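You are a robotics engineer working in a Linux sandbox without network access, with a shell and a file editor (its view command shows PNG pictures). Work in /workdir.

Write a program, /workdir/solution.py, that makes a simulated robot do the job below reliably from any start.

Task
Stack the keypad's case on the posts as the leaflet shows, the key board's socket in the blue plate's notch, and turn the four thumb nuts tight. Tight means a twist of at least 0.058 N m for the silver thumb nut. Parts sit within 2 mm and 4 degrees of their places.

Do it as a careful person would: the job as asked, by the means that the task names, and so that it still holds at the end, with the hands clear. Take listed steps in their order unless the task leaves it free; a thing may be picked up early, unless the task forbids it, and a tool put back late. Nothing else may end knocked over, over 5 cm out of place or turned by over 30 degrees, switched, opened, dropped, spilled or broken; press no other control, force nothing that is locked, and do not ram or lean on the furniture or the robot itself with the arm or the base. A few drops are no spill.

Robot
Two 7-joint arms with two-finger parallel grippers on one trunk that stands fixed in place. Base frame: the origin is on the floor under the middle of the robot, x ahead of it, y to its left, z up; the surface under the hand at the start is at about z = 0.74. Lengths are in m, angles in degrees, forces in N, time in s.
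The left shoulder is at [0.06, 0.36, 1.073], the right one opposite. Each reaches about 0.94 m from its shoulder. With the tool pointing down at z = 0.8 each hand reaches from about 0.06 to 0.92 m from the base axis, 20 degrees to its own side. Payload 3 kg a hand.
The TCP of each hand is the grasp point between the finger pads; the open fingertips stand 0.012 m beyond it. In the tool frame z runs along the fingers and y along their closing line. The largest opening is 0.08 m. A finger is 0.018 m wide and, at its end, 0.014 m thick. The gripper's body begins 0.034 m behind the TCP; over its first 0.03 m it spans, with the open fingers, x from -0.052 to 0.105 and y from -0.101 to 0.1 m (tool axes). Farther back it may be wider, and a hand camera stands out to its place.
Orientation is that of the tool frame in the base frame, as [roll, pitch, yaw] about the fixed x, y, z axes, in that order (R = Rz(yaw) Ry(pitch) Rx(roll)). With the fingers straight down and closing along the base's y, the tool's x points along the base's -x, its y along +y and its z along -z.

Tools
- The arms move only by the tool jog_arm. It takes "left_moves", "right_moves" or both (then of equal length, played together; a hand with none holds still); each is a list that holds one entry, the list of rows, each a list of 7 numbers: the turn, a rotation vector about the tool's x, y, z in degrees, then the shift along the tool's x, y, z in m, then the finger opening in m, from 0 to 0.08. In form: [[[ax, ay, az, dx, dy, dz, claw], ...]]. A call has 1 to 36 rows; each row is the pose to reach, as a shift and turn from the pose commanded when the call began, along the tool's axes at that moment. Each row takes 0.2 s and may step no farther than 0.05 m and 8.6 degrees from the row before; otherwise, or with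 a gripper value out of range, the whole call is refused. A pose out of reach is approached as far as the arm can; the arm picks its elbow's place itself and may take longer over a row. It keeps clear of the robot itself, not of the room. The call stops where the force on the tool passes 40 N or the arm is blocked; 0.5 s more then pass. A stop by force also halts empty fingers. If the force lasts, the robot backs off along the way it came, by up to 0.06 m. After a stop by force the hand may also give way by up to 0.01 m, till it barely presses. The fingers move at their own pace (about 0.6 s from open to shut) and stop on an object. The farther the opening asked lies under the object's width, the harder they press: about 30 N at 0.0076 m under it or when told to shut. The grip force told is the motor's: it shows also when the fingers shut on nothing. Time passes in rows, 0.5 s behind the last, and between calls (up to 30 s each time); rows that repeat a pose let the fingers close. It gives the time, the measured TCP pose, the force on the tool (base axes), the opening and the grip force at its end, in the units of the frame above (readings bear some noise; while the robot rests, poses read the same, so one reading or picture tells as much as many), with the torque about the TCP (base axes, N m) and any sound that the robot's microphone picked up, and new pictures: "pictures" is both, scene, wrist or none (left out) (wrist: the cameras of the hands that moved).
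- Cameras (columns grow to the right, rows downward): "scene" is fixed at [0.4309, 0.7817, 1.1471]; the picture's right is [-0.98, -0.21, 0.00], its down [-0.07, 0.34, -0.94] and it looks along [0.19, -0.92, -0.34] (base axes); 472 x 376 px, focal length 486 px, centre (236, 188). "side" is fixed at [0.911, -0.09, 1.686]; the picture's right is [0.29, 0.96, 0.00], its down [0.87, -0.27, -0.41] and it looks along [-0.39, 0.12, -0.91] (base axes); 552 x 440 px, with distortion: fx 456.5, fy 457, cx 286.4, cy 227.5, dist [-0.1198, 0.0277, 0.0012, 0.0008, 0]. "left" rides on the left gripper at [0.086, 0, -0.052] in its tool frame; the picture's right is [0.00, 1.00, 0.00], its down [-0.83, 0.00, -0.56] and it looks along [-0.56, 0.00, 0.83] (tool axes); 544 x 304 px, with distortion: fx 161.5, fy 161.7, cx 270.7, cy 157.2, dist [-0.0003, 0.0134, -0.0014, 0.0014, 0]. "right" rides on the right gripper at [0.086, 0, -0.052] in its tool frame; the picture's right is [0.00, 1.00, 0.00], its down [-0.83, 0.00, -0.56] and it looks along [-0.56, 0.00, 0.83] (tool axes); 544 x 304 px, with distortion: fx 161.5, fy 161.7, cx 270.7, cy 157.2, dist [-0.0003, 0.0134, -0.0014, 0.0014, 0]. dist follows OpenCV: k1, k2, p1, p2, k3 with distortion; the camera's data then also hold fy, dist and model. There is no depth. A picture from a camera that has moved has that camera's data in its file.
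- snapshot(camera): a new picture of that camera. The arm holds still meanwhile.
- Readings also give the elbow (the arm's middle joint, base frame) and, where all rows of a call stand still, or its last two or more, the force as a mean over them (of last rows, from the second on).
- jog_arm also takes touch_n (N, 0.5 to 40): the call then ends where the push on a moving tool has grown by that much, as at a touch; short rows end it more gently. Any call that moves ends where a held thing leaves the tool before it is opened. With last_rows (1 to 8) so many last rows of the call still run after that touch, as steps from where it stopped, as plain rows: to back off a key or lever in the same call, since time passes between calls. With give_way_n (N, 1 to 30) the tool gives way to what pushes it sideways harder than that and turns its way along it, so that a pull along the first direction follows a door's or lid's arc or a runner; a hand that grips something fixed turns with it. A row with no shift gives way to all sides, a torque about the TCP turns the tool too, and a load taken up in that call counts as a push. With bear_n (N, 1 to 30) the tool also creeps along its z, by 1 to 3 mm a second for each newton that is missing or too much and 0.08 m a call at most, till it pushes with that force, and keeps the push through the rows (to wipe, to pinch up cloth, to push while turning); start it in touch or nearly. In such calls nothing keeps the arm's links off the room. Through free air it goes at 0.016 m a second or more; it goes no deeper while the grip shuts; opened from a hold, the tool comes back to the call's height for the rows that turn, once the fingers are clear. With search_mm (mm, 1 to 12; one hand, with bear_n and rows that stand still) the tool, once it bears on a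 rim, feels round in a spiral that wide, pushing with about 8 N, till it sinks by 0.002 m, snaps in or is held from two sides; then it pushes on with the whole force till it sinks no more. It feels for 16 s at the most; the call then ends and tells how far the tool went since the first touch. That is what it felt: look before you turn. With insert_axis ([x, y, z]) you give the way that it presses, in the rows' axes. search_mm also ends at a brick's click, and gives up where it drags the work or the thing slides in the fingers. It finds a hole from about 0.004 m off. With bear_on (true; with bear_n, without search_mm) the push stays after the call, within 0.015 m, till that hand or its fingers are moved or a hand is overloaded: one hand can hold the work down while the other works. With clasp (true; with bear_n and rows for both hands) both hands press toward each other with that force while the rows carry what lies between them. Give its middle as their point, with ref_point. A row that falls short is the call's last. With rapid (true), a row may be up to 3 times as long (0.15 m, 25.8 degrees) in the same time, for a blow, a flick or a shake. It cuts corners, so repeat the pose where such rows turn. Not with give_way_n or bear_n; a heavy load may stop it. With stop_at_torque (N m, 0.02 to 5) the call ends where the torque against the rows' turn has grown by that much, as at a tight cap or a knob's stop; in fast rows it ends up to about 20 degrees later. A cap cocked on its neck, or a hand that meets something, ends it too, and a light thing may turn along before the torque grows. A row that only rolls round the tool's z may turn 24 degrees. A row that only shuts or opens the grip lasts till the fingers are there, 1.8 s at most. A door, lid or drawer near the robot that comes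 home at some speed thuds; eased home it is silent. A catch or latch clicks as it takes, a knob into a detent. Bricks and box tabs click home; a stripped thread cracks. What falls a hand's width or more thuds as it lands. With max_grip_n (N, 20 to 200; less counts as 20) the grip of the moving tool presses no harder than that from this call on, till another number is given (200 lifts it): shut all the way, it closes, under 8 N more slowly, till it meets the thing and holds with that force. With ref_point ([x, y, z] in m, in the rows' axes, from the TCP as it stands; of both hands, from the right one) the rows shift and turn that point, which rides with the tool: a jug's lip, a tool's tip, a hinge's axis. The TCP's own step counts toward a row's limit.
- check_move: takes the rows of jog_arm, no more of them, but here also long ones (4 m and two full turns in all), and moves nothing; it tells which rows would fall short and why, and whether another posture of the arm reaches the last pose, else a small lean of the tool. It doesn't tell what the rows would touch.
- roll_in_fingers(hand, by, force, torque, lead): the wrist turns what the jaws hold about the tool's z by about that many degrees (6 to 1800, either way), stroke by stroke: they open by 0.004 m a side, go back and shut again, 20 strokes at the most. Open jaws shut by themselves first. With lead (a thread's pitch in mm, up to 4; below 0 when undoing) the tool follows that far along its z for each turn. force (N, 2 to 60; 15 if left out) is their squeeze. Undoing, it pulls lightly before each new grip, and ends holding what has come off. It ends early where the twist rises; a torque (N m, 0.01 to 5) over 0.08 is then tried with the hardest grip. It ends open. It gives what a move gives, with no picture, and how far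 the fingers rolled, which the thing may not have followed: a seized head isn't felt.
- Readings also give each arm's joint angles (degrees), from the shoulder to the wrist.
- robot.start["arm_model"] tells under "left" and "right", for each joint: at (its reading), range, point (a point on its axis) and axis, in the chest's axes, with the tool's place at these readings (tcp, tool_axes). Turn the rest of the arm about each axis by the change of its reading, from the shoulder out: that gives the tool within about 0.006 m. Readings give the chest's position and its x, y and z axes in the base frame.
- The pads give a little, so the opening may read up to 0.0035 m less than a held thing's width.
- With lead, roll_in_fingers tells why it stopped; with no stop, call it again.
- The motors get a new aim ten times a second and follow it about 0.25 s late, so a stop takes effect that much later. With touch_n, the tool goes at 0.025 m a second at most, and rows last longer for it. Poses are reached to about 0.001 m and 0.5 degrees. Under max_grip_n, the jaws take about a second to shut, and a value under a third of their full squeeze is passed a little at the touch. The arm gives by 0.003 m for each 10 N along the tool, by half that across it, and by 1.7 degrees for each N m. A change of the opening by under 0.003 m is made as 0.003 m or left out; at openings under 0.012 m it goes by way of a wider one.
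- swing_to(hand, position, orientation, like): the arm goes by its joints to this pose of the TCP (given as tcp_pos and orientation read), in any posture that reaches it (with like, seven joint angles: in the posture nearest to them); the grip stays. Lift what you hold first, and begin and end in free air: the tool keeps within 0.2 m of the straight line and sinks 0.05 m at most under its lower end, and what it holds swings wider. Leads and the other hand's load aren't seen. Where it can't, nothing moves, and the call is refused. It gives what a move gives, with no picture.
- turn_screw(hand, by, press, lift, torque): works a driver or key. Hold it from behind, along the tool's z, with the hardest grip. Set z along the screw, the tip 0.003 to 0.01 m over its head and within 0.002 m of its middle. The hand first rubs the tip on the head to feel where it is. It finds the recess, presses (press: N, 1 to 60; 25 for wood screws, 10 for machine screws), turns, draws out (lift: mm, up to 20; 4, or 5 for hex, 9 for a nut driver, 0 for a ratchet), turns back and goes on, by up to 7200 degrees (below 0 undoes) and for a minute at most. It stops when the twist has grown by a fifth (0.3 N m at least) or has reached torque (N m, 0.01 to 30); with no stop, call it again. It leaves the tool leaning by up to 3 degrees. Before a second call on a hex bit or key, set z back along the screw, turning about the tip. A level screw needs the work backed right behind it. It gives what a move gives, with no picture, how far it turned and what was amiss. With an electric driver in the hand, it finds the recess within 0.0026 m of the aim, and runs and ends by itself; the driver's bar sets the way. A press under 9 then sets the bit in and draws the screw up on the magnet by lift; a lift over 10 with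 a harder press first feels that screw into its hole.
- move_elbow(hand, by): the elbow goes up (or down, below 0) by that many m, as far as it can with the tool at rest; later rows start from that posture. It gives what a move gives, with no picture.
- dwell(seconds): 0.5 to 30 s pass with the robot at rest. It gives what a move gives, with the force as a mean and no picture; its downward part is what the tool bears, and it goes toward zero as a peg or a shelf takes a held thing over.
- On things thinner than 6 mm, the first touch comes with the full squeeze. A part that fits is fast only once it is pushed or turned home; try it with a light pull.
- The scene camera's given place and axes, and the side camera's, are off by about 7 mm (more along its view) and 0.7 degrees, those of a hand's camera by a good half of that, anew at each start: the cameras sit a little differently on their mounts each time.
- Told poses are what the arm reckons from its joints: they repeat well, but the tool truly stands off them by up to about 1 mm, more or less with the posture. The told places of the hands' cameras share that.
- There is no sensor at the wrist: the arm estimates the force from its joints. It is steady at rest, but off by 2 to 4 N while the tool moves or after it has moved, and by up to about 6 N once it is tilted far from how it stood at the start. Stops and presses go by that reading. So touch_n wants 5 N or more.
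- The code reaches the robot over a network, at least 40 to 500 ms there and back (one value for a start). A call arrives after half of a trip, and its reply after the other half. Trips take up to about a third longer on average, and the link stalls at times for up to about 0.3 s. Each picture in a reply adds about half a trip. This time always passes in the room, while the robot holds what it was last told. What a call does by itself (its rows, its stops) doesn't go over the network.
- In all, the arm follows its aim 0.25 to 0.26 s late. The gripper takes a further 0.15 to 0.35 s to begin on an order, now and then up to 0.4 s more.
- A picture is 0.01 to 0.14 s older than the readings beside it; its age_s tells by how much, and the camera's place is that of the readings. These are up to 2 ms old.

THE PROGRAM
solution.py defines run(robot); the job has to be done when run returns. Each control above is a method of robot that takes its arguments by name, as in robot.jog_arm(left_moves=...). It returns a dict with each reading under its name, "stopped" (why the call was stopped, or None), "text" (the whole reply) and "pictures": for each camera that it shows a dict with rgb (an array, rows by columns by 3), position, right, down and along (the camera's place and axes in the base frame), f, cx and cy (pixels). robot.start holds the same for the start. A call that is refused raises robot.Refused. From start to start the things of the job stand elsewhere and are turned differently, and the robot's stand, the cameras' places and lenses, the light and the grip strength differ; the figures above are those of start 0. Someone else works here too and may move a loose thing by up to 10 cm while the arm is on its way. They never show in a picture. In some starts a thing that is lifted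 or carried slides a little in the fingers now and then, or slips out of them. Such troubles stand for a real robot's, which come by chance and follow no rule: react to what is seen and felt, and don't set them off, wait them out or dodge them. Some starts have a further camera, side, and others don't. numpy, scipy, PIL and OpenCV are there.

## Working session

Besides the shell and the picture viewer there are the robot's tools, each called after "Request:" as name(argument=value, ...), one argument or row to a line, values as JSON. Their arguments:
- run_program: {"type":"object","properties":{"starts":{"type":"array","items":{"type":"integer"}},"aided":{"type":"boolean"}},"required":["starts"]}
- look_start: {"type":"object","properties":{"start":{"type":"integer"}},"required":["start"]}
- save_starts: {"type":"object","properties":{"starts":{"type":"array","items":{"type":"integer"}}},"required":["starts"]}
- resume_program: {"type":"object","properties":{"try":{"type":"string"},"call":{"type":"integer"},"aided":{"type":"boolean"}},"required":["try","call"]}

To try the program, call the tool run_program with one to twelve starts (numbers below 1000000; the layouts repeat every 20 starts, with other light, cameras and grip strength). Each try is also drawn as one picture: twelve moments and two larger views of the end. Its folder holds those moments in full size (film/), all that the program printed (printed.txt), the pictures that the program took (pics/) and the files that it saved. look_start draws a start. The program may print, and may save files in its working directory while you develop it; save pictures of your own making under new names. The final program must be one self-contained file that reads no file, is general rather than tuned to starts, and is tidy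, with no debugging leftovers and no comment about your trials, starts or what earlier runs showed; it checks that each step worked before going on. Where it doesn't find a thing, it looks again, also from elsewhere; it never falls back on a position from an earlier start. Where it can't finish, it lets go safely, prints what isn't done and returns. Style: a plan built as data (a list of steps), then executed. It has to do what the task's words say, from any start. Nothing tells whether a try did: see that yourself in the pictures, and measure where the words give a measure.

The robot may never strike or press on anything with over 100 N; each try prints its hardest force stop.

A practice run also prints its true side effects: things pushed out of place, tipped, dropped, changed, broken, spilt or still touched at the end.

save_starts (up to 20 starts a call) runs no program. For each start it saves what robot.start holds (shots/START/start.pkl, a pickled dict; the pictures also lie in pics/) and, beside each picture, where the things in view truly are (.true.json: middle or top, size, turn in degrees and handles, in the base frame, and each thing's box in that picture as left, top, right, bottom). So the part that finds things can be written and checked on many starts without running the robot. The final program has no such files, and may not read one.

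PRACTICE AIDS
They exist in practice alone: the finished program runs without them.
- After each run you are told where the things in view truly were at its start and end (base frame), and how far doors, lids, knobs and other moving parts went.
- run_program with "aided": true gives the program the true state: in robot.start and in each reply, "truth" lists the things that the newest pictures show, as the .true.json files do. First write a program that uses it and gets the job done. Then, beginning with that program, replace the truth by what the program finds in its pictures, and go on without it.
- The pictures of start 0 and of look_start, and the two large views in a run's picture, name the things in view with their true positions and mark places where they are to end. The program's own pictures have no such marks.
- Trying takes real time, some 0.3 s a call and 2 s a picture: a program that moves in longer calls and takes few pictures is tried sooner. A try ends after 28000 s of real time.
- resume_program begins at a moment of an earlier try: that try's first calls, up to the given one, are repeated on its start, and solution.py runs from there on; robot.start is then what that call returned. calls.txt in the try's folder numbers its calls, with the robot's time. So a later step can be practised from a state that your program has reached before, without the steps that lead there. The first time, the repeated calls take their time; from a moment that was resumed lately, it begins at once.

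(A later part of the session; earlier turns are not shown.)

```bash
cd /workdir && cat src/c_parts.py src/f_bench.py
```

```text
# ---------------------------------------------------------------- the kit's flat parts (sizes in mm)

POSTS = [(20, 49), (20, -49), (-20, 49), (-20, -49)]
POST_TOP = 35 * MM
RAIL_TOP = 7 * MM
BOARD_THICKNESS = 10 * MM


class Flat:
    """A flat part. Its frame lies in the middle of its underside, x across it and y along it; stacked, x points back.
    paint turns a view into an image that is bright on the part. mark is the x of a dark spot that tells its two ways
    round apart. blocks are boxes that stand on it."""

    faintest = 7

    def __init__(self, name, size, paint, edges=(), blocks=(), mark=None, rim=True):
        self.name, self.size, self.paint, self.blocks, self.mark = name, np.array(size) * MM, paint, list(blocks), mark
        width, length, self.thickness = size[0], size[1], size[2] * MM
        self.edges = np.concatenate([polygon(rectangle(width, length), size[2], trim=width / 10)] * rim + list(edges))
        self.boxes = [box((-width / 2, width / 2), (-length / 2, length / 2), (0, size[2]))] + self.blocks

    def outline(self, eye):
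        """The top face's edges, and the height of the side face that shows under each."""
        return self.edges, self.thickness * (np.sum((eye - self.edges[:, 0]) * self.edges[:, 2], axis=1) > 0)


def plate(colour, hue, window, notch=False):
    holes = [circle(x, y, 3, 2.3, 6, -1) for x, y in POSTS]
    part = Flat(colour + " plate", (54, 112, 3), lambda view: tint(view, *hue),
                [polygon(rectangle(*window)[::-1], 3)] + holes, mark=21 if notch else None)
    if notch:
        part.edges = part.edges[(part.edges[:, 0, 0] < 0) | (abs(part.edges[:, 0, 1]) > 9 * MM)]
    return part


def nest_bars():
    edges = np.concatenate([polygon(rectangle(66, 98), 4), polygon(rectangle(40, 124), 4)])
    return edges[(abs(edges[:, 0, 0]) > 32.9 * MM) | (abs(edges[:, 0, 1]) > 61.9 * MM)]


NEST = Flat("nest", (66, 124, 4), lambda view: tint(view, 38, 22), [nest_bars()], rim=False)
BRASS = Flat("brass plate", (54, 112, 6), View.colours,
             [polygon(np.array([[-25, 0], [-15, 7], [-15, -7]]), 6, 1.5)], mark=-18.5,
             blocks=[box((x - 2, x + 2), (y - 2, y + 2), (6, 35)) for x, y in POSTS])
PURPLE = plate("purple", (278, 25), (29, 75))
FOAM = Flat("foam pad", (27, 73, 3), whiteness)
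BLUE = plate("blue", (222, 20), (29, 75), notch=True)
KEYS = [box((-6.8, 6.8), (-25.8, 25.8), (1.6, 12)), box((-9, 9), (-28, 28), (12, 24))]
KEY_BOARD = Flat("key board", (54, 112, 1.6), whiteness,
                 [circle(x, y, 1.6, 3.6, 10, -1) for x, y in POSTS] + [polygon(rectangle(14, 52)[::-1], 1.6)], KEYS, mark=19)
TEAL = plate("teal", (175, 20), (20.5, 58))
GREEN = plate("green", (120, 22), (20.5, 58))
YELLOW = plate("yellow", (55, 11), (20.5, 58))
ORANGE = plate("orange", (28, 11), (20.5, 58))
RED = plate("red", (2, 14), (20.5, 58))
PLATES = [PURPLE, BLUE, TEAL, GREEN, YELLOW, ORANGE, RED]


class Found:
    """A fitted pose. support is the share of the shown outline on which the pictures have an edge, shown the number of
    points on it, and whole the share of the outline that the best view shows."""

    def __init__(self, place, support, shown, whole):
        self.place, self.support, self.shown, self.whole = place, support, shown, whole
        self.good = shown >= 30 and support >= 0.6
        self.merit = support * shown / (shown + 30)


def fit(shape, guess, views, solids=(), play=(8, 8, 8, 10, 10, 10), reaches=(10, 6, 4, 2, 2)):
    """Fits a shape near a guess; play says how far it may be off, in mm along and degrees about its own axes."""
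    sightings = [Sighting(shape, view, solids) for view in views]
    guesses = [inverse(view.camera) @ guess for view in views]
    spread = np.r_[np.array(play[:3]) * MM, np.radians(play[3:])]
    numbers, support, shown = align(sightings, lambda six: [local @ twist(six) for local in guesses], spread, reaches)
    return Found(guess @ twist(numbers), support, shown, max(len(sighting.points) for sighting in sightings) / len(shape.edges))


class Overhead:
    """A level grid of points round a middle, onto which pictures are laid."""

    def __init__(self, middle, reach, step):
        self.step = step
        xs, ys = (middle[i] + np.arange(-reach[i], reach[i], step) for i in (0, 1))
        self.points = np.stack(np.meshgrid(xs, ys, middle[2:3], indexing="ij"), -1)[:, :, 0]

    def lay(self, view, image, solids=()):
        """The image on the grid, and where the view shows the grid clear of the hand and the solids."""
        pixels = view.project(self.points)
        return sample(image, pixels), sample(view.uncovered(solids), pixels) > 0.99

    def peaks(self, score, apart, count):
        tops = np.argwhere((score == cv2.dilate(score, np.ones((int(2 * apart / self.step) | 1,) * 2))) & (score > 0))
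        return sorted(map(tuple, tops), key=lambda cell: -score[cell])[:count]


def likely_places(shape, view, grid, allowed, count=2):
    """Level poses, best first, at which the view has edges along all four sides of the shape."""
    image, shown = grid.lay(view, shape.paint(view))
    shown = cv2.erode(shown.astype(np.float32), np.ones((5, 5)))
    slopes = np.array(np.gradient(cv2.GaussianBlur(image, (0, 0), 1))) * shown
    radius = int(np.linalg.norm(shape.size[:2]) / 2 / grid.step) + 2
    yaws, scores = np.arange(-90, 90, 7.5), []
    for yaw in yaws:
        corners = rectangle(*shape.size[:2]) @ turn("z", yaw)[:2, :2].T / grid.step + radius
        score = 1.0
        for a, b in zip(corners, np.roll(corners, -1, axis=0)):
            fall = np.maximum(np.tensordot(unit(b - a)[::-1] * [-1, 1], slopes, 1), 0).astype(np.float32)
            side = cv2.line(np.zeros((2 * radius + 1,) * 2, np.float32), *(np.round(p[::-1]).astype(int) for p in (a, b)), 1)
            score = score * (cv2.filter2D(fall / (fall + 12), -1, side / side.sum()) + 0.08)
        scores.append(score)
    best = np.max(scores, axis=0) * allowed(grid.points)
    return [(best[cell], pose(grid.points[cell] - shape.thickness * UP) @ turn("z", yaws[np.argmax([s[cell] for s in scores])]))
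            for cell in grid.peaks(best.astype(np.float32), 25 * MM, count)]


def mark_evidence(shape, place, views, solids=()):
    """Above zero where the part's mark is seen as the pose has it, below zero where the part is turned half round."""
    evidence = 0.0
    solids = list(solids) + [(place, block) for block in shape.blocks]
    for view in views:
        image = shape.paint(view)
        image = image if image.ndim == 2 else image.max(axis=2)
        for side in (1, -1):
            spots = [[(side * shape.mark + dx, y + dy, shape.thickness / MM) for dx in (-1, 0, 1) for dy in (-1, 0, 1)]
                     for y in (0, -14, 14)]
            points = apply(place, np.array(spots) * MM)
            shown = view.shows(points.reshape(-1, 3), solids).reshape(3, -1).all(axis=1)
            if shown[0] and shown[1:].any():
                levels = sample(image, view.project(points)).mean(axis=1)
                evidence += side * np.clip((0.78 - levels[0] / (levels[1:][shown[1:]].mean() + 1)) / 0.2, -1, 1)
    return evidence


def blotchiness(place, views, solids):
    """How far the face of a pad in this pose is from being grey and even, in the worst of the views."""
    points = apply(place, np.array(list(product(np.linspace(-10, 10, 5), np.linspace(-32, 32, 13), [3]))) * MM)
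    worst = 0.0
    for view in views:
        colours = sample(view.colours(), view.project(points)[None])[0][view.shows(points, solids)] + 8
        if len(colours) > 20:
            steps = abs(np.diff(np.log(colours.mean(axis=1))))
            worst = max(worst, np.percentile(steps, 80), np.percentile(1 - colours.min(axis=1) / colours.max(axis=1), 80) / 2)
    return worst


def fit_any(shape, guesses, views, solids=(), possible=lambda found: True, **options):
    """The best possible fit from several guesses, which are tried until one is plainly right."""
    best = Found(None, 0.0, 0, 0.0)
    for guess in guesses:
        found = fit(shape, guess, views, solids, **options)
        if 0.35 < found.support < 0.8:
            found = fit(shape, found.place, views, solids, reaches=(6, 4, 2, 2), **options)
        if found.merit > best.merit and possible(found):
            best = found
        if best.good and best.support > 0.8:
            break
    return best


def search_views(shape, views, grid, allowed, solids, possible):
    """Looks for a part anywhere in the views, lying level, raised or leaning."""
    likely = [(score, place, view) for view in views for score, place in likely_places(shape, view, grid, allowed)]
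    likely = [entry for entry in sorted(likely, key=lambda entry: -entry[0])[:4] if entry[0] > 0.2 ** 4]
    guesses = [place for _, place, _ in likely]
    for _, place, view in likely[:3]:
        sight = view.camera[:3, 3] - place[:3, 3]
        for height, lean in ((0, 12), (12, 0), (12, 25), (26, 0)):
            middle = moved(place, place[:3, 3] + sight / sight[2] * height * MM)
            guesses += [middle @ turn(axis, side * lean) for axis in "yx" for side in (1, -1)] if lean else [middle]
    return fit_any(shape, guesses, views, solids, possible)


def calibrate(hand, views, places):
    """Finds the camera's true place on the hand from views all round plates that lie level at a known height."""
    pairs = [(Sighting(part, view), index) for index, part in enumerate(places) for view in views]

    def arrange(numbers):
        from_tool = inverse(CAMERA_MOUNT @ twist(numbers[:6]))
        lying = [place @ twist([x, y, 0, 0, 0, yaw]) for place, (x, y, yaw) in zip(places.values(), numbers[6:].reshape(-1, 3))]
        return [from_tool @ inverse(sighting.view.tool) @ lying[index] for sighting, index in pairs]

    spread = [4 * MM] * 3 + [0.01] * 3 + [6 * MM, 6 * MM, 0.05] * len(places)
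    numbers, support, shown = align([sighting for sighting, _ in pairs], arrange, spread, (14, 10, 6, 4, 3, 2, 2))
    if support < 0.72 or shown < 500:
        raise Trouble(f"the {hand.name} camera's pictures of the plates do not agree")
    hand.mount = CAMERA_MOUNT @ twist(numbers[:6])


# ---------------------------------------------------------------- what stands on the table

# The rails, pegs and nest bars that are built onto the kit's board, in mm from its middle.
PLATE_RESTS = [(x, y) for x in (-84, 0, 84) for y in (-231, 231)] + [(84, -89), (84, 89)]
PAD_REST = (-84, 104)
FIXTURES = ([box((x - 14, x + 14), (y + end - 3.5, y + end + 3.5), (0, 7)) for x, y in PLATE_RESTS for end in (-44, 44)]
            + [box((-93.5, -74.5), (PAD_REST[1] + end - 3.5, PAD_REST[1] + end + 3.5), (0, 7)) for end in (-23, 23)]
            + [box((-86, -82), (y - 2, y + 2), (0, 8)) for y in (16, -32, -80, -128)]
            + [box((side * 27.5, side * 33), (-49, 49), (0, 4)) for side in (1, -1)]
            + [box((-20, 20), (side * 56.5, side * 62), (0, 4)) for side in (1, -1)])


class Bench:
    """The kit as last seen. frame lies in the middle of the nest on the board's top, with x pointing back."""

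    BOARD = box((-115, 115), (-290, 290), (-10, 0))
    FINGER_SPAN = box((-11, 11), (-64, 64), (-46, 12))
    WRIST = box((-60, 60), (-60, 60), (-330, -100))

    def __init__(self, frame):
        self.frame, self.places = frame, {}
        self.nuts, self.hung = [], {}       # the loose nuts, and those on the posts by the post's number

    def forget_nut(self, point):
        self.nuts = [nut for nut in self.nuts if np.linalg.norm((nut[:3, 3] - point)[:2]) > 13 * MM]

    def on_board(self, points, margin=0.0):
        return within(self.frame, self.BOARD[1] + margin, points)

    def in_range(self, points):
        """Where a loose thing of the kit can lie."""
        local = apply(inverse(self.frame), points)
        return (local[..., 0] > -0.28) & (local[..., 0] < 0.19) & (abs(local[..., 1]) < 0.40)

    def hung_solids(self):
        return [(nut, b) for nut in self.hung.values() for b in Nut.boxes]

    def solids(self, without=None):
        """All (pose, box) pairs but those of one part or loose nut."""
        return ([(self.frame, b) for b in FIXTURES] + self.hung_solids()
                + [(place, b) for part, place in self.places.items() if part is not without for b in part.boxes]
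                + [(nut, b) for nut in self.nuts if nut is not without for b in Nut.boxes])

    def obstacles(self, without=None):
        rim = apply(self.frame, polygon(rectangle(230, 580), 0, spacing=4)[:, 0])
        return np.concatenate([rim] + [apply(frame, box_points(*b)) for frame, b in self.solids(without)])

    def rests(self, part):
        """The poses on the board's rails in which the part could be laid down clear of everything else."""
        rests = [self.frame @ shift(x * MM, y * MM, RAIL_TOP) for x, y in ([PAD_REST] if part is FOAM else PLATE_RESTS)]
        obstacles = self.obstacles(part)
        return [rest for rest in rests if self.clearance(raised(rest, 2 * MM), part.boxes, obstacles) > 1 * MM]

    def bare_spots(self, nut):
        """The three points of open board nearest to a nut, on which it can be set down."""
        spots, obstacles = apply(self.frame, np.array(list(product((-45, 42), (-231, -140, 140, 231), [0]))) * MM), self.obstacles(nut)
        spots = [spot for spot in spots if np.linalg.norm(obstacles - spot, axis=1).min() > 25 * MM]
        return sorted(spots, key=lambda spot: np.linalg.norm(spot - nut[:3, 3]))[:3]

    def clearance(self, frame, boxes, obstacles):
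        """The least distance of boxes, which stand in a frame, from the table, the board and the obstacle points."""
        corners = apply(frame, np.concatenate([box_points(*b, spacing=0.03) for b in boxes]))
        least = np.min(corners[:, 2] - self.frame[2, 3] + BOARD_THICKNESS * ~self.on_board(corners, 1 * MM))
        near = np.all((obstacles > corners.min(axis=0) - 0.02) & (obstacles < corners.max(axis=0) + 0.02), axis=1)
        return min(least, np.min(box_distance(apply(inverse(frame), obstacles[near]), boxes), initial=0.02))

    def leaflet_gap(self, tool):
        """The hand's distance from the leaflet, taken to stand close behind the board."""
        face = self.frame @ shift(0.14, 0, -BOARD_THICKNESS) @ turn("y", 27)
        corners = np.concatenate([box_points(*b, spacing=1) for b in HAND_BOXES + [self.WRIST]])
        return -apply(inverse(face) @ tool, corners)[:, 0].max()

    def room(self, hand, tool, obstacles):
        """The clearance of a hand, at any opening of its fingers, and of what it carries."""
        room = min(self.clearance(tool, [self.FINGER_SPAN] + HAND_BOXES, obstacles), self.leaflet_gap(tool) + 8 * MM)
        return min(room, self.clearance(tool @ hand.held, hand.load.boxes, obstacles)) if hand.load else room

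    def lifted_clear(self, hand, tool, obstacles):
        """The pose, raised until the hand is clear."""
        for _ in range(25):
            if self.room(hand, tool, obstacles) > 11 * MM:
                break
            tool = raised(tool, 6 * MM)
        return tool

    def route(self, hand, goal):
        """From a clear pose across and down to the goal, straight if that is clear and else as low as is."""
        obstacles, step = self.obstacles(), 0.028 if hand.load else 0.04
        start, end = hand.aim, self.lifted_clear(hand, goal, obstacles)
        for height in np.arange(0, 0.25, 0.012) + min(start[2, 3], end[2, 3]):
            rise, fall = (raised(p, max(0.0, height - p[2, 3])) for p in (start, end))
            if all(self.room(hand, p, obstacles) > 9 * MM for p in hand.line(rise, fall, 0.012)):
                break
        poses = []
        for a, b in ((start, rise), (rise, fall), (fall, goal)):
            if max(gap(a, b)) > 1e-4:
                poses += poses[-1:] + hand.line(a, b, step)
        return poses or [goal]

    def viewpoint(self, hand, target, yaw, pitch, distance):
        """A clear pose in reach, as near as can be to the one asked, with the fingers pointing at the target; or None."""
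        obstacles = self.obstacles()
        changes = sorted(product((0, 20, -20, 45, -45, 90, -90), range(-50, 31, 10), (0, 0.02, 0.05, 0.08)),
                         key=lambda c: abs(c[0]) / 20 + abs(c[1]) / 10 + c[2] / 0.015)
        for turned, pitched, farther in changes:
            tool = tool_pose(target, yaw + turned, pitch + pitched) @ shift(z=-distance - farther)
            if hand.strain(tool) < 4.5 and self.room(hand, tool, obstacles) > 11 * MM:
                return tool
        return None
```

```bash
cd /workdir && cat tmp/debug.py; for s in 81 98; do echo == $s; grep -v "\] fit \| roll \|elbow" runs/035_start$s/log.txt | cut -c1-220 | grep -n -B6 -A6 "has not stayed" | head -80; done
```

```text
# ---- development only
import pickle as _pk, time as _time, sys as _sys
np.set_printoptions(suppress=True, precision=2, linewidth=200)
_S = dict(n=0, truth={}, clock=0, nuts=[])
def _note(reply):
    _S['clock'] = reply.get('clock', _S['clock'])
    if reply.get('truth'):
        for t in reply['truth']: _S['truth'][t['name']] = t
        _S['nuts'] = [t for t in reply['truth'] if 'nut' in t['name']]
def log(*a): print(f"[{_S['clock']:.0f}s cpu{_time.process_time():.0f} v{_S['n']}]", *a)
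def _look(self):
    o = self.robot.snapshot(camera=self.name); _note(o)
    _S['n'] += 1
    p = dict(o['pictures'][self.name]); p['rgb'] = cv2.imencode('.png', p['rgb'])[1]
    _pk.dump(dict(pic=p, tool=self.tool, truth=o.get('truth'), w=self.width, hand=self.name, mount=self.mount, held=self.held if self.load else None,
                  load=self.load and self.load.name, who=[_sys._getframe(i).f_code.co_name for i in (1, 2)]), open(f"v{_S['n']:03d}.pkl", 'wb'))
    return View(o['pictures'][self.name], self)
Hand.look = _look
_read = Hand.read
def _read2(self, reply):
    _note(reply); self.force = np.array(reply[self.name + "_contact_force"]); self.q = reply[self.name + "_joint angles"]
    if reply["stopped"] and "as was asked" not in reply["stopped"]: log('  stopped:', reply['stopped'][:330])
    return _read(self, reply)
Hand.read = _read2
_TN = {'purple plate':'purple case plate','blue plate':'blue case plate','teal plate':'teal case plate','green plate':'green case plate','yellow plate':'yellow case plate',
       'orange plate':'orange case plate','red plate':'red case plate','foam pad':'grey foam pad','key board':'white key board','brass plate':'brass bottom plate'}
def _pp(T): return 'None' if T is None else f"{T[:3,3]*1000} yaw {heading(T[:3,0]):.1f} tilt {angle(T[:3,2],UP):.1f}"
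def _tt(part):
    t = _S['truth'].get(_TN.get(part.name))
    return f"true {np.array(t['centre'])*1000} {t['yaw']+90} {t.get('tilt')}" if t else ''
def _wrap(owner, name, show):
    old = getattr(owner, name) if not isinstance(owner, dict) else owner[name]
    def new(*a, **k):
        r = old(*a, **k); s = show(r, *a)
        if s: log(name, s)
        return r
    if isinstance(owner, dict): owner[name] = new
    else: setattr(owner, name, new)
_wrap(Stacker, 'recognise', lambda r, s, part, *a: f"{part.name} {_pp(r)} {_tt(part)}")
_wrap(Worker, 'touch', lambda r, s, h, p, *a: f"{h.name} {r*1000:.1f} expected {p[2]*1000:.1f}")
_wrap(Stacker, 'see_load', lambda r, s, h, *a: f"held {h.held[:3,3]*1000} {rotation_vector(h.held)} -> {_pp(h.tool@h.held)} {_tt(h.load)}")
_wrap(Worker, 'pick', lambda r, s, t, g, p: f"{t.name} {g.hand.name} width {g.hand.width*1000:.1f} at {_pp(p)} pinch {g.pinch[:3,3]*1000} yaw {wrap(yaw_and_lean(g.hand.tool)[0]):.0f} lean {yaw_and_lean(g.hand.tool)[1][:2].round()} goal {_pp(g.goal)}")
_wrap(Hand, 'feel', lambda r, s, *a: f"short {r*1000:.1f} z {s.tool[2,3]*1000:.1f} F {s.force}" if r > 0.0012 and s.claw > 0 else '')
_wrap(globals(), 'calibrate', lambda r, h, *a: f"{h.name} {(inverse(CAMERA_MOUNT)@h.mount)[:3,3]*1000} {rotation_vector(inverse(CAMERA_MOUNT)@h.mount)}")
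_wrap(globals(), 'mark_evidence', lambda r, *a: f"{r:.1f}")
_wrap(globals(), 'fit', lambda r, sh, *a: f"{sh.name} {_pp(r.place)} sup {r.support:.2f} n {r.shown}" if _sys._getframe(2).f_code.co_name in ('prepare', 'fetch', 'see_load') else '')
def _nt(P):
    if P is None or not _S['nuts']: return ''
    t = min(_S['nuts'], key=lambda t: np.linalg.norm(t['centre'] - P[:3, 3]))
    return f"true t{t['tilt']} err {(apply(P, (0, 0, -.0022)) - t['centre'])*1000}"
_wrap(globals(), 'nut_near', lambda r, *a: f"{r[0]:.2f} {r[1][:3,3]*1000} tilt {angle(r[1][:3,2],UP):.0f} az {heading(r[1][:3,2]):.0f} {_nt(r[1])}" if _sys._getframe(2).f_code.co_name == 'inspect_nut' else '')
_wrap(Stacker, 'spot_nuts', lambda r, *a: ' | '.join(f"{s:.2f} {P[:3,3].round(3)*1000} t{angle(P[:3,2],UP):.0f}" for s, P in r[:6]))
_wrap(Job, 'nut_gap', lambda r, *a: f"{r*1000:.1f}")
_wrap(Job, 'sees_nut', lambda r, *a: str(r))
_wrap(globals(), 'rate_nut', lambda r, *a: f"{r[0]:.2f} {r[1][:3,3]*1000} {_nt(r[1])}" if _sys._getframe(3).f_code.co_name == 'sees_nut' else '')
_wrap(Stacker, 'seat_case', lambda r, s, h: f"{h.name} stack {_pp(s.stack[h])} nest {_pp(s.nest[h])} {_tt(BRASS)}")
_wrap(Hand, 'swing_back', lambda r, s: f"{s.name} {s.q}")
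_wrap(Stacker, 'settle', lambda r, s, h, part, *a: f"{part.name} {r} stack {_pp(s.stack[h])} {_tt(part)}")
_wrap(Job, 'hang_nut', lambda r, *a: 'hung')
_run = run
def run(robot):
    import builtins
    out = open('log.txt', 'w'); real = builtins.print
    def both(*a, **k):
        real(*a, file=out, flush=True)
        if str(a[0]).startswith('Trouble'):
            import traceback; e = _sys.exc_info()[1]
            if not isinstance(e, Trouble): traceback.print_exc(file=out)
        if not str(a[0]).startswith('['): real(*[str(x)[:150] for x in a])
    globals()['print'] = both
    roll = robot.roll_in_fingers
    def roll2(**k):
        r = roll(**k); _note(r); h = k['hand']
        log('roll', k['by'], r.get('fingers rolled'), r.get('strokes'), r['stopped'], np.array(r[h + '_tcp_pos']) * 1000, r[h + '_contact_force'], r[h + '_torque'], 'q7', r[h + '_joint angles'][6])
        return r
    class R:
        def __getattr__(s, n): return roll2 if n == 'roll_in_fingers' else elbow2 if n == 'move_elbow' else getattr(robot, n)
    def elbow2(**k):
        r = robot.move_elbow(**k); h = k['hand']; log('elbow', h, r[h + '_joint angles'], r[h + '_elbow'], r['stopped']); return r
    _run(R())
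== 81
92-[952s cpu74 v102] pick thumb nut right width 15.2 at [465.17 -12.05 758.6 ] yaw 0.0 tilt 0.0 pinch [-0.  -0.  12.5] yaw 80 lean [0. 0.] goal [588.47 -48.78 790.6 ] yaw 10.4 tilt 0.0
93-[965s cpu74 v102] hang_nut hung
94-[972s cpu74 v104] rate_nut -0.00 [589.47 -49.28 792.6 ] true t0 err [ 72.47 -24.28  34.4 ]
95-[972s cpu74 v104] rate_nut -0.00 [589.97 -51.78 790.6 ] true t0 err [ 72.97 -26.78  32.4 ]
96-[972s cpu74 v104] rate_nut -0.01 [591.47 -48.28 788.6 ] true t0 err [ 74.47 -23.28  30.4 ]
97-[972s cpu74 v104] sees_nut False
98:Trouble, trying to put on nut 2 and turn it tight: the thumb nut has not stayed on its post
99-[994s cpu75 v108] recognise red plate [568.43   1.3  776.38] yaw -0.1 tilt 1.1 true [568.   1. 777.] 0.0 1
100-[994s cpu75 v108] seat_case left stack [568.41   1.29 750.6 ] yaw -0.1 tilt 0.0 nest [568.69   0.45 750.6 ] yaw 0.0 tilt 0.0 true [568.   1. 767.] 0.0 0
101-[1015s cpu75 v112] recognise red plate [568.56   1.44 776.99] yaw 0.3 tilt 1.1 true [568.   1. 777.] 0.0 1
102-[1015s cpu75 v112] seat_case right stack [568.54   1.42 750.6 ] yaw 0.3 tilt 0.0 nest [568.17   0.25 750.6 ] yaw 0.4 tilt 0.0 true [568.   1. 767.] 0.0 0
103-[1027s cpu75 v114] rate_nut -0.02 [591.27 -47.49 792.6 ] true t0 err [ 74.27 -22.49  34.4 ]
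104-[1027s cpu75 v114] rate_nut -0.03 [590.27 -47.49 790.6 ] true t0 err [ 73.27 -22.49  32.4 ]
== 98
109-[1138s cpu86 v109] pick thumb nut right width 14.8 at [615.37  -1.72 758.35] yaw 0.0 tilt 0.0 pinch [-0.  -0.  12.5] yaw 20 lean [ 0. -0.] goal [647.59  48.33 790.7 ] yaw 70.0 tilt 0.0
110-[1149s cpu86 v109] hang_nut hung
111-[1160s cpu86 v111] rate_nut -0.04 [642.55  51.76 792.  ] true t0 err [-45.45   2.76   4.8 ]
112-[1160s cpu86 v111] rate_nut -0.01 [643.05  51.26 790.  ] true t0 err [-44.95   2.26   2.8 ]
113-[1160s cpu86 v111] rate_nut 0.01 [650.55  51.26 788.  ] true t0 err [-37.45   2.26   0.8 ]
114-[1160s cpu86 v111] sees_nut False
115:Trouble, trying to put on nut 3 and turn it tight: the thumb nut has not stayed on its post
116-[1174s cpu86 v115] recognise red plate [666.93  -0.4  775.41] yaw 0.1 tilt 1.1 true [668.   0. 777.] 0.0 1
117-[1174s cpu87 v115] seat_case left stack [666.92  -0.39 750.  ] yaw 0.1 tilt 0.0 nest [667.11   0.07 750.  ] yaw 0.2 tilt 0.0 true [668.   0. 767.] 0.0 0
118-[1192s cpu87 v119] recognise red plate [667.79   0.11 776.2 ] yaw -0.1 tilt 1.0 true [668.   0. 777.] 0.0 1
119-[1192s cpu87 v119] seat_case right stack [667.77   0.11 750.7 ] yaw -0.0 tilt 0.0 nest [668.12   0.36 750.7 ] yaw 0.1 tilt 0.0 true [668.   0. 767.] 0.0 0
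120-[1205s cpu87 v121] rate_nut -0.05 [650.37  52.59 792.  ] true t0 err [-37.63   3.59   4.8 ]
121-[1205s cpu87 v121] rate_nut -0.00 [650.87  52.59 790.  ] true t0 err [-37.13   3.59   2.8 ]
--
136-[1326s cpu100 v141] pick thumb nut right width 15.2 at [543.12 -90.47 749.05] yaw 0.0 tilt 0.0 pinch [-3.   0.  12.5] yaw -0 lean [0. 0.] goal [647.7  49.2 790.7] yaw 90.0 tilt 0.0
137-[1338s cpu100 v141] hang_nut hung
138-[1349s cpu100 v143] rate_nut -0.05 [644.89  51.61 792.  ] true t180 err [ 12.89 -12.39  33.8 ]
139-[1349s cpu100 v143] rate_nut -0.02 [643.39  50.11 790.  ] true t180 err [ 11.39 -13.89  31.8 ]
140-[1349s cpu100 v143] rate_nut 0.01 [650.39  52.11 788.  ] true t0 err [-37.61   3.11   0.8 ]
141-[1349s cpu100 v143] sees_nut False
142:Trouble, trying to put on nut 3 and turn it tight: the thumb nut has not stayed on its post
143-[1365s cpu101 v147] recognise red plate [666.9   -0.46 775.42] yaw 0.0 tilt 1.1 true [668.   0. 777.] 0.0 1
144-[1365s cpu101 v147] seat_case left stack [666.88  -0.47 750.  ] yaw 0.0 tilt 0.0 nest [667.11   0.07 750.  ] yaw 0.2 tilt 0.0 true [668.   0. 767.] 0.0 0
145-[1385s cpu101 v151] recognise red plate [667.76   0.15 776.27] yaw -0.0 tilt 1.0 true [668.   0. 777.] 0.0 1
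146-[1385s cpu101 v151] seat_case right stack [667.74   0.15 750.7 ] yaw -0.0 tilt 0.0 nest [668.12   0.36 750.7 ] yaw 0.1 tilt 0.0 true [668.   0. 767.] 0.0 0
147-[1397s cpu102 v153] rate_nut -0.06 [642.86  52.02 792.  ] true t180 err [ 10.86 -11.98  33.8 ]
148-[1397s cpu102 v153] rate_nut -0.01 [650.86  52.52 790.  ] true t0 err [-37.14   3.52   2.8 ]
```

```bash
cd /workdir && ls runs/025_start84 | grep -v "^v[0-9]" ; grep -n -A22 "def hang_nut" runs/025_start84/solution.py 2>/dev/null | head -50; for s in 84 86 88 91 92; do grep -h -B2 "hang_nut" runs/025_start$s/log.txt | grep -v pick | cut -c1-160; done | head -50
```

```text
calls.txt
film
film.png
log.txt
pics
printed.txt
solution.py
1484:    def hang_nut(self, number, grip):
1485-        """Feels round for the post with the nut until it sinks deeper than the post's tip, and leaves it there."""
1486-        hand = grip.hand
1487-        tip = at_height(grip.goal, self.stack[hand][2, 3] + POST_TOP - Nut.FOOT)
1488-        self.carry(hand, raised(tip, 0.014))
1489-        ring = [np.array([np.cos(turned), np.sin(turned), 0]) for turned in np.radians([90, 270, 0, 180, 45, 225, 135, 315])]
1490-        misses = []
1491-        for aside in [way * radius * MM for radius in (1.3, 2.5) for way in [0 * UP] + ring]:
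1492-            over = pose(aside) @ tip @ inverse(hand.held)
1493-            hand.go(raised(over, max(misses, default=0) + 3 * MM), 0.006)
1494-            hand.feel(raised(over, -7 * MM), 6, 1.5 * MM)
1495-            if not hand.holds():
1496-                raise Trouble("the thumb nut has left the fingers")
1497-            height = hand.tool[2, 3] - over[2, 3]
1498-            if height < (np.median(misses) if len(misses) > 2 else 0) - 1.6 * MM:
1499-                self.hint = tip[:3, 3]
1500-                return self.release(hand, grip.wide, 0.015)
1501-            misses.append(height)
1502-            hand.go(raised(over, max(misses) + 3 * MM))
1503-        raise Trouble("the thumb nut does not go onto its post")
1504-
1505-    def nut_gap(self, number, hand):
1506-        """By touch, how far the nut on a post stands off the case; None if the post is bare."""
[667s cpu79 v111] feel short 3.4 z 802.8 F [-0.5  0.   0.8]
[670s cpu79 v111] hang_nut hung
--
[919s cpu82 v115] feel short 3.4 z 802.7 F [0.6 2.1 0.7]
[922s cpu82 v115] hang_nut hung
--
[1168s cpu84 v119] feel short 2.8 z 802.3 F [ 0.6  1.4 -0.1]
[1171s cpu84 v119] hang_nut hung
--
[1423s cpu86 v123] feel short 4.3 z 804.1 F [-0.7  2.6  1.2]
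[1426s cpu86 v123] hang_nut hung
[702s cpu137 v100] feel short 3.5 z 803.4 F [ 1.4 -0.2  0.4]
[705s cpu137 v100] hang_nut hung
--
[975s cpu139 v104] feel short 3.9 z 803.9 F [1.5 0.1 1.2]
[978s cpu139 v104] hang_nut hung
--
[1235s cpu142 v108] feel short 4.1 z 803.6 F [-0.7 -0.9 -0.1]
[1238s cpu142 v108] hang_nut hung
--
[1506s cpu144 v112] feel short 3.1 z 802.8 F [ 2.2 -0.6  0.6]
[1509s cpu144 v112] hang_nut hung
[583s cpu84 v96] feel short 4.9 z 804.5 F [ 0.5 -0.2  1.7]
[586s cpu84 v96] hang_nut hung
--
[845s cpu87 v100] feel short 5.5 z 804.4 F [ 0.3 -0.7  0.4]
[848s cpu87 v100] feel short 5.7 z 804.3 F [-0.5 -2.9 -0.6]
[851s cpu87 v100] hang_nut hung
--
[1349s cpu92 v108] feel short 3.8 z 803.9 F [1.2 0.8 0.7]
[1352s cpu92 v108] hang_nut hung
[781s cpu72 v95] feel short 4.1 z 804.4 F [-1.  -1.  -0.2]
[785s cpu72 v95] hang_nut hung
--
[1060s cpu74 v99] feel short 3.7 z 803.1 F [-0.7 -0.4  0.9]
[1063s cpu74 v99] hang_nut hung
--
[1341s cpu76 v103] feel short 5.1 z 804.5 F [-0.9 -1.  -3.6]
[1344s cpu76 v103] hang_nut hung
[640s cpu87 v98] feel short 3.6 z 803.2 F [0.7 1.4 2.1]
[643s cpu87 v98] hang_nut hung
--
[896s cpu89 v102] feel short 4.3 z 803.5 F [-1.5 -0.3 -0.6]
[900s cpu89 v102] hang_nut hung
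--
[1151s cpu91 v106] feel short 3.6 z 803.5 F [-0.1  0.8  1.4]
[1154s cpu91 v106] hang_nut hung
--
[1414s cpu93 v110] feel short 3.5 z 803.3 F [-0.2 -0.8  0.3]
[1417s cpu93 v110] hang_nut hung
```

```bash
cd /workdir && for s in 81 89; do echo == $s; grep -v " roll \|elbow" runs/035_start$s/log.txt | cut -c1-260 | grep -n -B7 -A3 "fingers closed" | head -60; done
```

```text
== 81
20-[188s cpu31 v27] pick purple plate left width 53.0 at [568.44 231.28 757.75] yaw 0.1 tilt 0.3 pinch [0. 0. 9.] yaw -90 lean [ 0. -0.] goal [568.69   0.45 760.4 ] yaw 0.0 tilt 0.0
21-[194s cpu31 v28] fit purple plate [568.6    0.49 803.26] yaw 0.1 tilt 0.1 sup 0.94 n 200
22-[194s cpu31 v28] see_load held [0.94 0.07 9.29] [-127.18 -127.27   -0.27] -> [568.38   0.55 803.31] yaw 0.2 tilt 0.1 true [568.   0. 804.] 0.0 0
23-[208s cpu31 v30] recognise purple plate [568.85  -0.66 757.04] yaw 0.1 tilt 1.3 true [568.  -1. 758.] 0.0 0
24-[208s cpu31 v30] settle purple plate True stack [568.92  -0.68 750.6 ] yaw 0.1 tilt 0.0 true [568.  -1. 758.] 0.0 0
25-[215s cpu32 v32] recognise foam pad [484.61 103.95 757.16] yaw 0.1 tilt 0.4 true [484. 104. 758.] 0.0 0
26-[224s cpu33 v33]   stopped: stopped in row 4 (left hand): the held thing left the tool; the commanded pose is now the measured one
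27:Trouble, trying to stack the foam pad: the fingers closed to 20.7 mm at the foam pad
28-[238s cpu34 v35] recognise foam pad [484.59 104.02 757.57] yaw -0.1 tilt 0.2 true [484. 104. 758.] 0.0 0
29-[247s cpu35 v37] recognise foam pad [484.6  103.96 757.22] yaw -0.1 tilt 0.2 true [484. 104. 758.] 0.0 0
30-[255s cpu35 v38] pick foam pad left width 24.2 at [484.5  104.02 757.3 ] yaw -0.1 tilt 0.3 pinch [ 0.   0.  10.2] yaw -90 lean [0. 0.] goal [568.92  -0.68 762.3 ] yaw 0.1 tilt 0.0
== 89
22-[166s cpu30 v28] see_load held [ 1.21 -0.01  8.69] [-126.95 -127.     -0.15] -> [567.71   0.67 804.9 ] yaw -0.4 tilt 0.3 true [567.   0. 804.] 0.0 1
23-[176s cpu31 v30] recognise purple plate [568.37  -1.11 758.03] yaw -0.5 tilt 2.4 true [568.  -1. 758.] 0.0 0
24-[184s cpu31 v30] touch left 760.0 expected 761.5
25-[192s cpu31 v30] touch left 759.7 expected 760.5
26-[192s cpu31 v30] settle purple plate True stack [568.45  -1.27 751.  ] yaw -0.5 tilt 0.0 true [568.  -1. 758.] 0.0 0
27-[200s cpu33 v32] recognise foam pad [484.37 103.64 757.81] yaw -0.5 tilt 0.5 true [484. 104. 758.] 0.0 0
28-[207s cpu35 v33]   stopped: stopped in row 4 (left hand): the held thing left the tool; the commanded pose is now the measured one
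29:Trouble, trying to stack the foam pad: the fingers closed to 20.4 mm at the foam pad
30-[219s cpu35 v35] recognise foam pad [485.05 104.1  758.73] yaw -0.5 tilt 1.8 true [485. 104. 758.] 0.0 0
31-[227s cpu37 v37] recognise foam pad [485.01 104.15 758.22] yaw -0.5 tilt 0.5 true [485. 104. 758.] 0.0 0
32-[234s cpu38 v38]   stopped: stopped in row 4 (left hand): the held thing left the tool; the commanded pose is now the measured one
33:Trouble, trying to stack the foam pad: the fingers closed to 20.4 mm at the foam pad
34-[247s cpu39 v40] recognise foam pad [484.82 104.74 758.48] yaw -0.7 tilt 0.4 true [484. 105. 758.] 0.0 0
35-[256s cpu40 v42] recognise foam pad [484.73 104.77 758.05] yaw -0.8 tilt 0.7 true [484. 105. 758.] 0.0 0
36-[262s cpu41 v43]   stopped: stopped in row 4 (left hand): the held thing left the tool; the commanded pose is now the measured one
37:Trouble, trying to stack the foam pad: the fingers closed to 20.4 mm at the foam pad
38-[276s cpu42 v45] recognise foam pad [484.96 105.51 758.71] yaw -1.2 tilt 1.7 true [484. 106. 758.] -1.0 0
39-[284s cpu44 v47] recognise foam pad [484.84 105.65 758.04] yaw -1.3 tilt 0.1 true [484. 106. 758.] -1.0 0
40-[290s cpu44 v48] pick foam pad left width 24.4 at [484.78 105.67 758.03] yaw -1.3 tilt 0.2 pinch [ 0.   8.  10.2] yaw -91 lean [ 0. -0.] goal [568.45  -1.27 762.7 ] yaw -0.5 tilt 0.0
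```

```bash
cd /workdir && head -c 600 runs/035_start89/calls.txt; echo; grep -n "left the tool" runs/035_start89/calls.txt | cut -c1-400 | head; for r in runs/02[1-5]_start* runs/035_start*; do grep -h "pick foam" $r/log.txt 2>/dev/null | sed 's/.*pick foam pad \([a-z]*\) width \([0-9.]*\).*pinch \(\[[^]]*\]\).*/\2 \3/' | tr '\n' ';' | sed "s|^|$r |"; echo; done | grep -v "^$" | tail -45
```

```text
1 1.8 s jog_arm
2 1.8 s snapshot
3 3.6 s jog_arm
4 3.7 s snapshot
5 16.8 s jog_arm
6 20.2 s jog_arm
7 21.5 s jog_arm
8 23.9 s jog_arm
9 24.9 s jog_arm
10 26.5 s jog_arm
11 27.4 s jog_arm
12 29.1 s jog_arm
13 30.1 s jog_arm
14 31.0 s jog_arm
15 36.0 s jog_arm
16 36.8 s jog_arm
17 36.8 s snapshot
18 39.6 s jog_arm
19 39.7 s snapshot
20 43.1 s jog_arm
21 43.3 s snapshot
22 44.7 s jog_arm
23 44.7 s snapshot
24 48.0 s jog_arm
25 48.0 s snapshot
26 53.3 s jog_arm
27 53.4 s snapshot
28 56.2 s jog_arm
29 56.3 s snapshot
30 60.0 s jog_arm
31 64.3 s jog_arm
32 66.4 s jog_arm
33 69.0 s jog_arm
34 70.0 s 
runs/021_start60 24.2 [ 0.   0.  10.2];
runs/021_start63 23.8 [ 0.   8.  10.2];23.8 [ 0.   8.  10.2];
runs/021_start64 24.1 [ 0.   0.  10.2];
runs/021_start66 24.5 [ 0.   0.  10.2];
runs/021_start68 24.6 [ 0.   0.  10.2];24.4 [ 0.   0.  10.2];
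runs/021_start73 23.6 [ 0.   0.  10.2];
runs/021_start74 24.1 [ 0.   0.  10.2];
runs/021_start78 23.8 [ 0.   0.  10.2];
runs/025_start80 24.1 [ 0.   0.  10.2];
runs/025_start82 23.9 [ 0.   0.  10.2];
runs/025_start83 24.2 [ 0.   0.  10.2];
runs/025_start84 24.3 [ 0.   0.  10.2];
runs/025_start86 24.5 [ 0.   0.  10.2];
runs/025_start88 24.3 [ 0.   0.  10.2];
runs/025_start91 24.0 [ 0.   8.  10.2];
runs/025_start92 24.4 [ 0.   0.  10.2];
runs/025_start93 24.2 [ 0.   0.  10.2];
runs/025_start94 24.2 [ 0.   0.  10.2];
runs/025_start95 24.0 [ 0.   0.  10.2];
runs/025_start96 24.4 [ 0.   0.  10.2];
runs/035_start103 23.9 [ 0.   8.  10.2];
runs/035_start106 24.4 [ 0.   0.  10.2];
runs/035_start111 24.0 [ 0.   8.  10.2];
runs/035_start115 24.0 [ 0.   0.  10.2];
runs/035_start81 24.2 [ 0.   0.  10.2];
runs/035_start85 24.0 [ 0.   0.  10.2];
runs/035_start87 24.4 [ 0.   0.  10.2];
runs/035_start89 24.4 [ 0.   8.  10.2];
runs/035_start90 24.5 [ 0.   0.  10.2];
runs/035_start97 23.9 [ 0.   0.  10.2];
runs/035_start98 24.2 [ 0.   0.  10.2];
runs/035_start99 24.2 [ 0.   0.  10.2];
```

```bash
cd /workdir && awk '$2>196 && $2<213' runs/035_start89/calls.txt; cat tmp/build.sh; cat tmp/load.py | head -40
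```

```text
105 197.6 s jog_arm
106 197.6 s snapshot
107 200.5 s jog_arm
108 200.5 s snapshot
109 202.9 s jog_arm
110 202.9 s snapshot
111 204.0 s jog_arm
112 205.5 s jog_arm
113 207.3 s jog_arm
114 208.7 s jog_arm
115 210.4 s jog_arm
116 212.0 s jog_arm
#!/bin/bash
cd /workdir
cat src/*.py > solution.py
if [ "$1" != final ]; then cat tmp/debug.py "$@" >> solution.py; fi
python3 -c "import ast;ast.parse(open('solution.py').read())" && wc -l solution.py
import sys,glob,pickle; sys.path.insert(0,'/workdir/tmp')
import numpy as np
np.set_printoptions(suppress=True,precision=2,linewidth=200)
def source(upto='z'):
    return ''.join(open(f).read() for f in sorted(glob.glob('/workdir/src/*.py')) if f.split('/')[-1][0]<=upto)
exec(compile(source(),'/workdir/tmp/all_.py','exec'))
open('/workdir/tmp/all_.py','w').write(source())
from m import ld,mont
class FakeHand:
    def __init__(s,name): s.name=name; s.mount=CAMERA_MOUNT; s.side=1 if name=='left' else -1
def loadview(f,hands):
    d=ld(f); h=hands[d['hand']]; h.tool=d['tool']; h.width=d['w']; v=View(d['pic'],h); v.truth=d.get('truth'); v.file=f
    return v
def calibrated(d):
    M=ld('/workdir/tmp/mounts.pkl'); hands={n:FakeHand(n) for n in('left','right')}
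    for n in hands: hands[n].mount=M[d.rstrip('/')[-2:],n]
    return hands
def orthoimg(v,frame,hx=40,hy=65,res=0.2,grid=10):
    xs=hx-np.arange(int(2*hx/res))*res; ys=hy-np.arange(int(2*hy/res))*res
    X,Y=np.meshgrid(xs,ys,indexing='ij'); u=v.project(apply(frame,np.stack([X,Y,0*X],-1)*MM)).astype(np.float32)
    im=cv2.remap(v.rgb[...,::-1],u[...,0],u[...,1],cv2.INTER_CUBIC)
    if grid:
        for x in range(-hx//grid*grid,hx+1,grid):
            for y in range(-hy//grid*grid,hy+1,grid):
                cv2.circle(im,(int((hy-y)/res),int((hx-x)/res)),1 if x or y else 3,(255,0,255),-1)
    return im
def truthpose(T,name,z=None):
    t=[t for t in T if t['name'].startswith(name)][0]; c=np.array(t['centre'],float)
    if z is not None: c[2]=z
    return pose(c)@turn('z',t['yaw']+90)
def grid(ims,cols,out='/workdir/tmp/a.png'):
    ims=list(ims)
    while len(ims)%cols: ims.append(np.zeros_like(ims[0]))
    cv2.imwrite(out,np.vstack([np.hstack(ims[i:i+cols]) for i in range(0,len(ims),cols)]))
def runview(f,hands=None):
    d=ld(f); h=FakeHand(d['hand']) if hands is None else hands[d['hand']]
    if hands is None: h.mount=d['mount']
    h.tool=d['tool']; h.width=d['w']; p=dict(d['pic']); p['rgb']=cv2.imdecode(p['rgb'],1)
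    v=View(p,h); v.truth=d.get('truth'); v.file=f; v.d=d
    return v
```

```bash
cd /workdir && cat > tmp/t_foam.py <<'EOF'

def run(robot):
    def j(claw, n=1, dz=0, **k):
        r = robot.jog_arm(left_moves=[[[0,0,0,0,0,dz,claw]]*n], **k)
        print(claw, dz, r['left_width'], r['left_finger_force'], r['left_contact_force'], r['left_tcp_pos'], r['stopped'])
        return r
    def pic(name):
        cv2.imwrite(name+'.png', robot.snapshot(camera='left')['pictures']['left']['rgb'][...,::-1])
    print(robot.start['left_width'], robot.start['left_tcp_pos'])
    j(0.023, 4); pic('a1')
    j(0.023, 4); pic('a2')
    j(0.023, 4, -0.01); pic('a3')
    j(0.023, 4, 0.01)
    j(0.038, 4)
    j(0.028, 4)
    j(0.024, 4)
    j(0.024, 4)
    j(0.038, 4)
    j(0.021, 4)
    j(0.021, 4, -0.01); pic('a4')
EOF
tmp/build.sh tmp/t_foam.py
```

```text
1754 solution.py
```

Request:
resume_program(
  try="035_start89",
  call=112,
  aided=true,
)

```text
start 89: the program ran to its end; ended at 223 s after 15 calls; force stops 0; side effects: sc foam is still touched; picture: runs/036_start89/film.png
truly, at the start (base frame, m): purple case plate middle [0.568, 0.231, 0.758], turned -90.0 degrees; blue case plate middle [0.652, -0.231, 0.758], turned -90.0 degrees; white key board middle [0.652, 0.089, 0.768], turned -90.0 degrees; teal case plate middle [0.484, -0.231, 0.758], turned -90.0 degrees; green case plate middle [0.652, 0.231, 0.758], turned -90.0 degrees; yellow case plate middle [0.652, -0.089, 0.758], turned -90.0 degrees; orange case plate middle [0.484, 0.231, 0.758], turned -90.0 degrees; red case plate middle [0.568, -0.231, 0.758], turned -90.0 degrees; grey foam pad middle [0.484, 0.104, 0.758], turned -90.0 degrees; silver thumb nut middle [0.524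, 0.095, 0.756], turned 62.0 degrees; silver thumb nut middle [0.535, 0.153, 0.756], turned 1.0 degrees; silver thumb nut middle [0.424, 0.012, 0.746], turned 136.0 degrees; silver thumb nut middle [0.458, -0.102, 0.756], turned 89.0 degrees; leaflet middle [0.823, 0.075, 0.873], turned -84.0 degrees; brass bottom plate middle [0.568, 0.0, 0.767], turned -90.0 degrees; black kit board middle [0.568, 0.0, 0.749], turned -90.0 degrees
truly, at the end (base frame, m): purple case plate middle [0.568, -0.001, 0.758], turned -90.0 degrees; blue case plate middle [0.652, -0.231, 0.758], turned -90.0 degrees; white key board middle [0.652, 0.089, 0.768], turned -90.0 degrees; teal case plate middle [0.484, -0.231, 0.758], turned -90.0 degrees; green case plate middle [0.652, 0.231, 0.758], turned -90.0 degrees; yellow case plate middle [0.652, -0.089, 0.758], turned -90.0 degrees; orange case plate middle [0.484, 0.231, 0.758], turned -90.0 degrees; red case plate middle [0.568, -0.231, 0.758], turned -90.0 degrees; grey foam pad middle [0.484, 0.104, 0.768], turned -90.0 degrees; silver thumb nut middle [0.524, 0.095, 0.756], turned 62.0 degrees; silver thumb nut middle [0.535, 0.153, 0.756], turned 1.0 degrees; silver thumb nut middle [0.424, 0.012, 0.746], turned 136.0 degrees; silver thumb nut middle [0.458, -0.102, 0.756], turned 89.0 degrees; brass bottom plate middle [0.568, 0.0, 0.767], turned -90.0 degrees; black kit board middle [0.568, 0.0, 0.749], turned -90.0 degrees; leaflet middle [0.823, 0.075, 0.873], turned -84.0 degrees
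0.0384 [0.4852, 0.1196, 0.7684]
0.023 0 0.0209 20.8 [0.4, 2.0, 0.0] [0.4851, 0.1196, 0.7684] stopped in row 4 (left hand): the held thing left the tool; the commanded pose is now the measured one
0.023 0 0.0204 20.6 [0.4, 2.0, -0.1] [0.4851, 0.1196, 0.7684] None
0.023 -0.01 0.0204 20.4 [0.2, 1.2, -2.0] [0.4852, 0.1198, 0.778] None
0.023 0.01 0.0204 20.4 [-1.0, 1.1, 0.5] [0.4851, 0.1198, 0.7684] None
0.038 0 0.0375 0.0 [-1.0, 1.1, 0.5] [0.4851, 0.1198, 0.7684] None
0.028 0 0.0274 0.1 [-0.9, 1.1, 0.5] [0.4851, 0.1198, 0.7684] None
0.024 0 0.0248 3.1 [-0.9, 1.1, 0.6] [0.4851, 0.1198, 0.7684] None
0.024 0 0.0248 3.9 [-1.0, 1.1, 0.7] [0.4851, 0.1198, 0.7684] None
0.038 0 0.0378 0.0 [-0.9, 1.1, 0.5] [0.4851, 0.1198, 0.7684] None
0.021 0 0.0228 9.4 [-0.9, 1.1, 0.5] [0.4851, 0.1197, 0.7685] None
0.021 -0.01 0.0228 9.1 [-0.8, 2.8, -1.7] [0.4847, 0.1196, 0.7777] None
```

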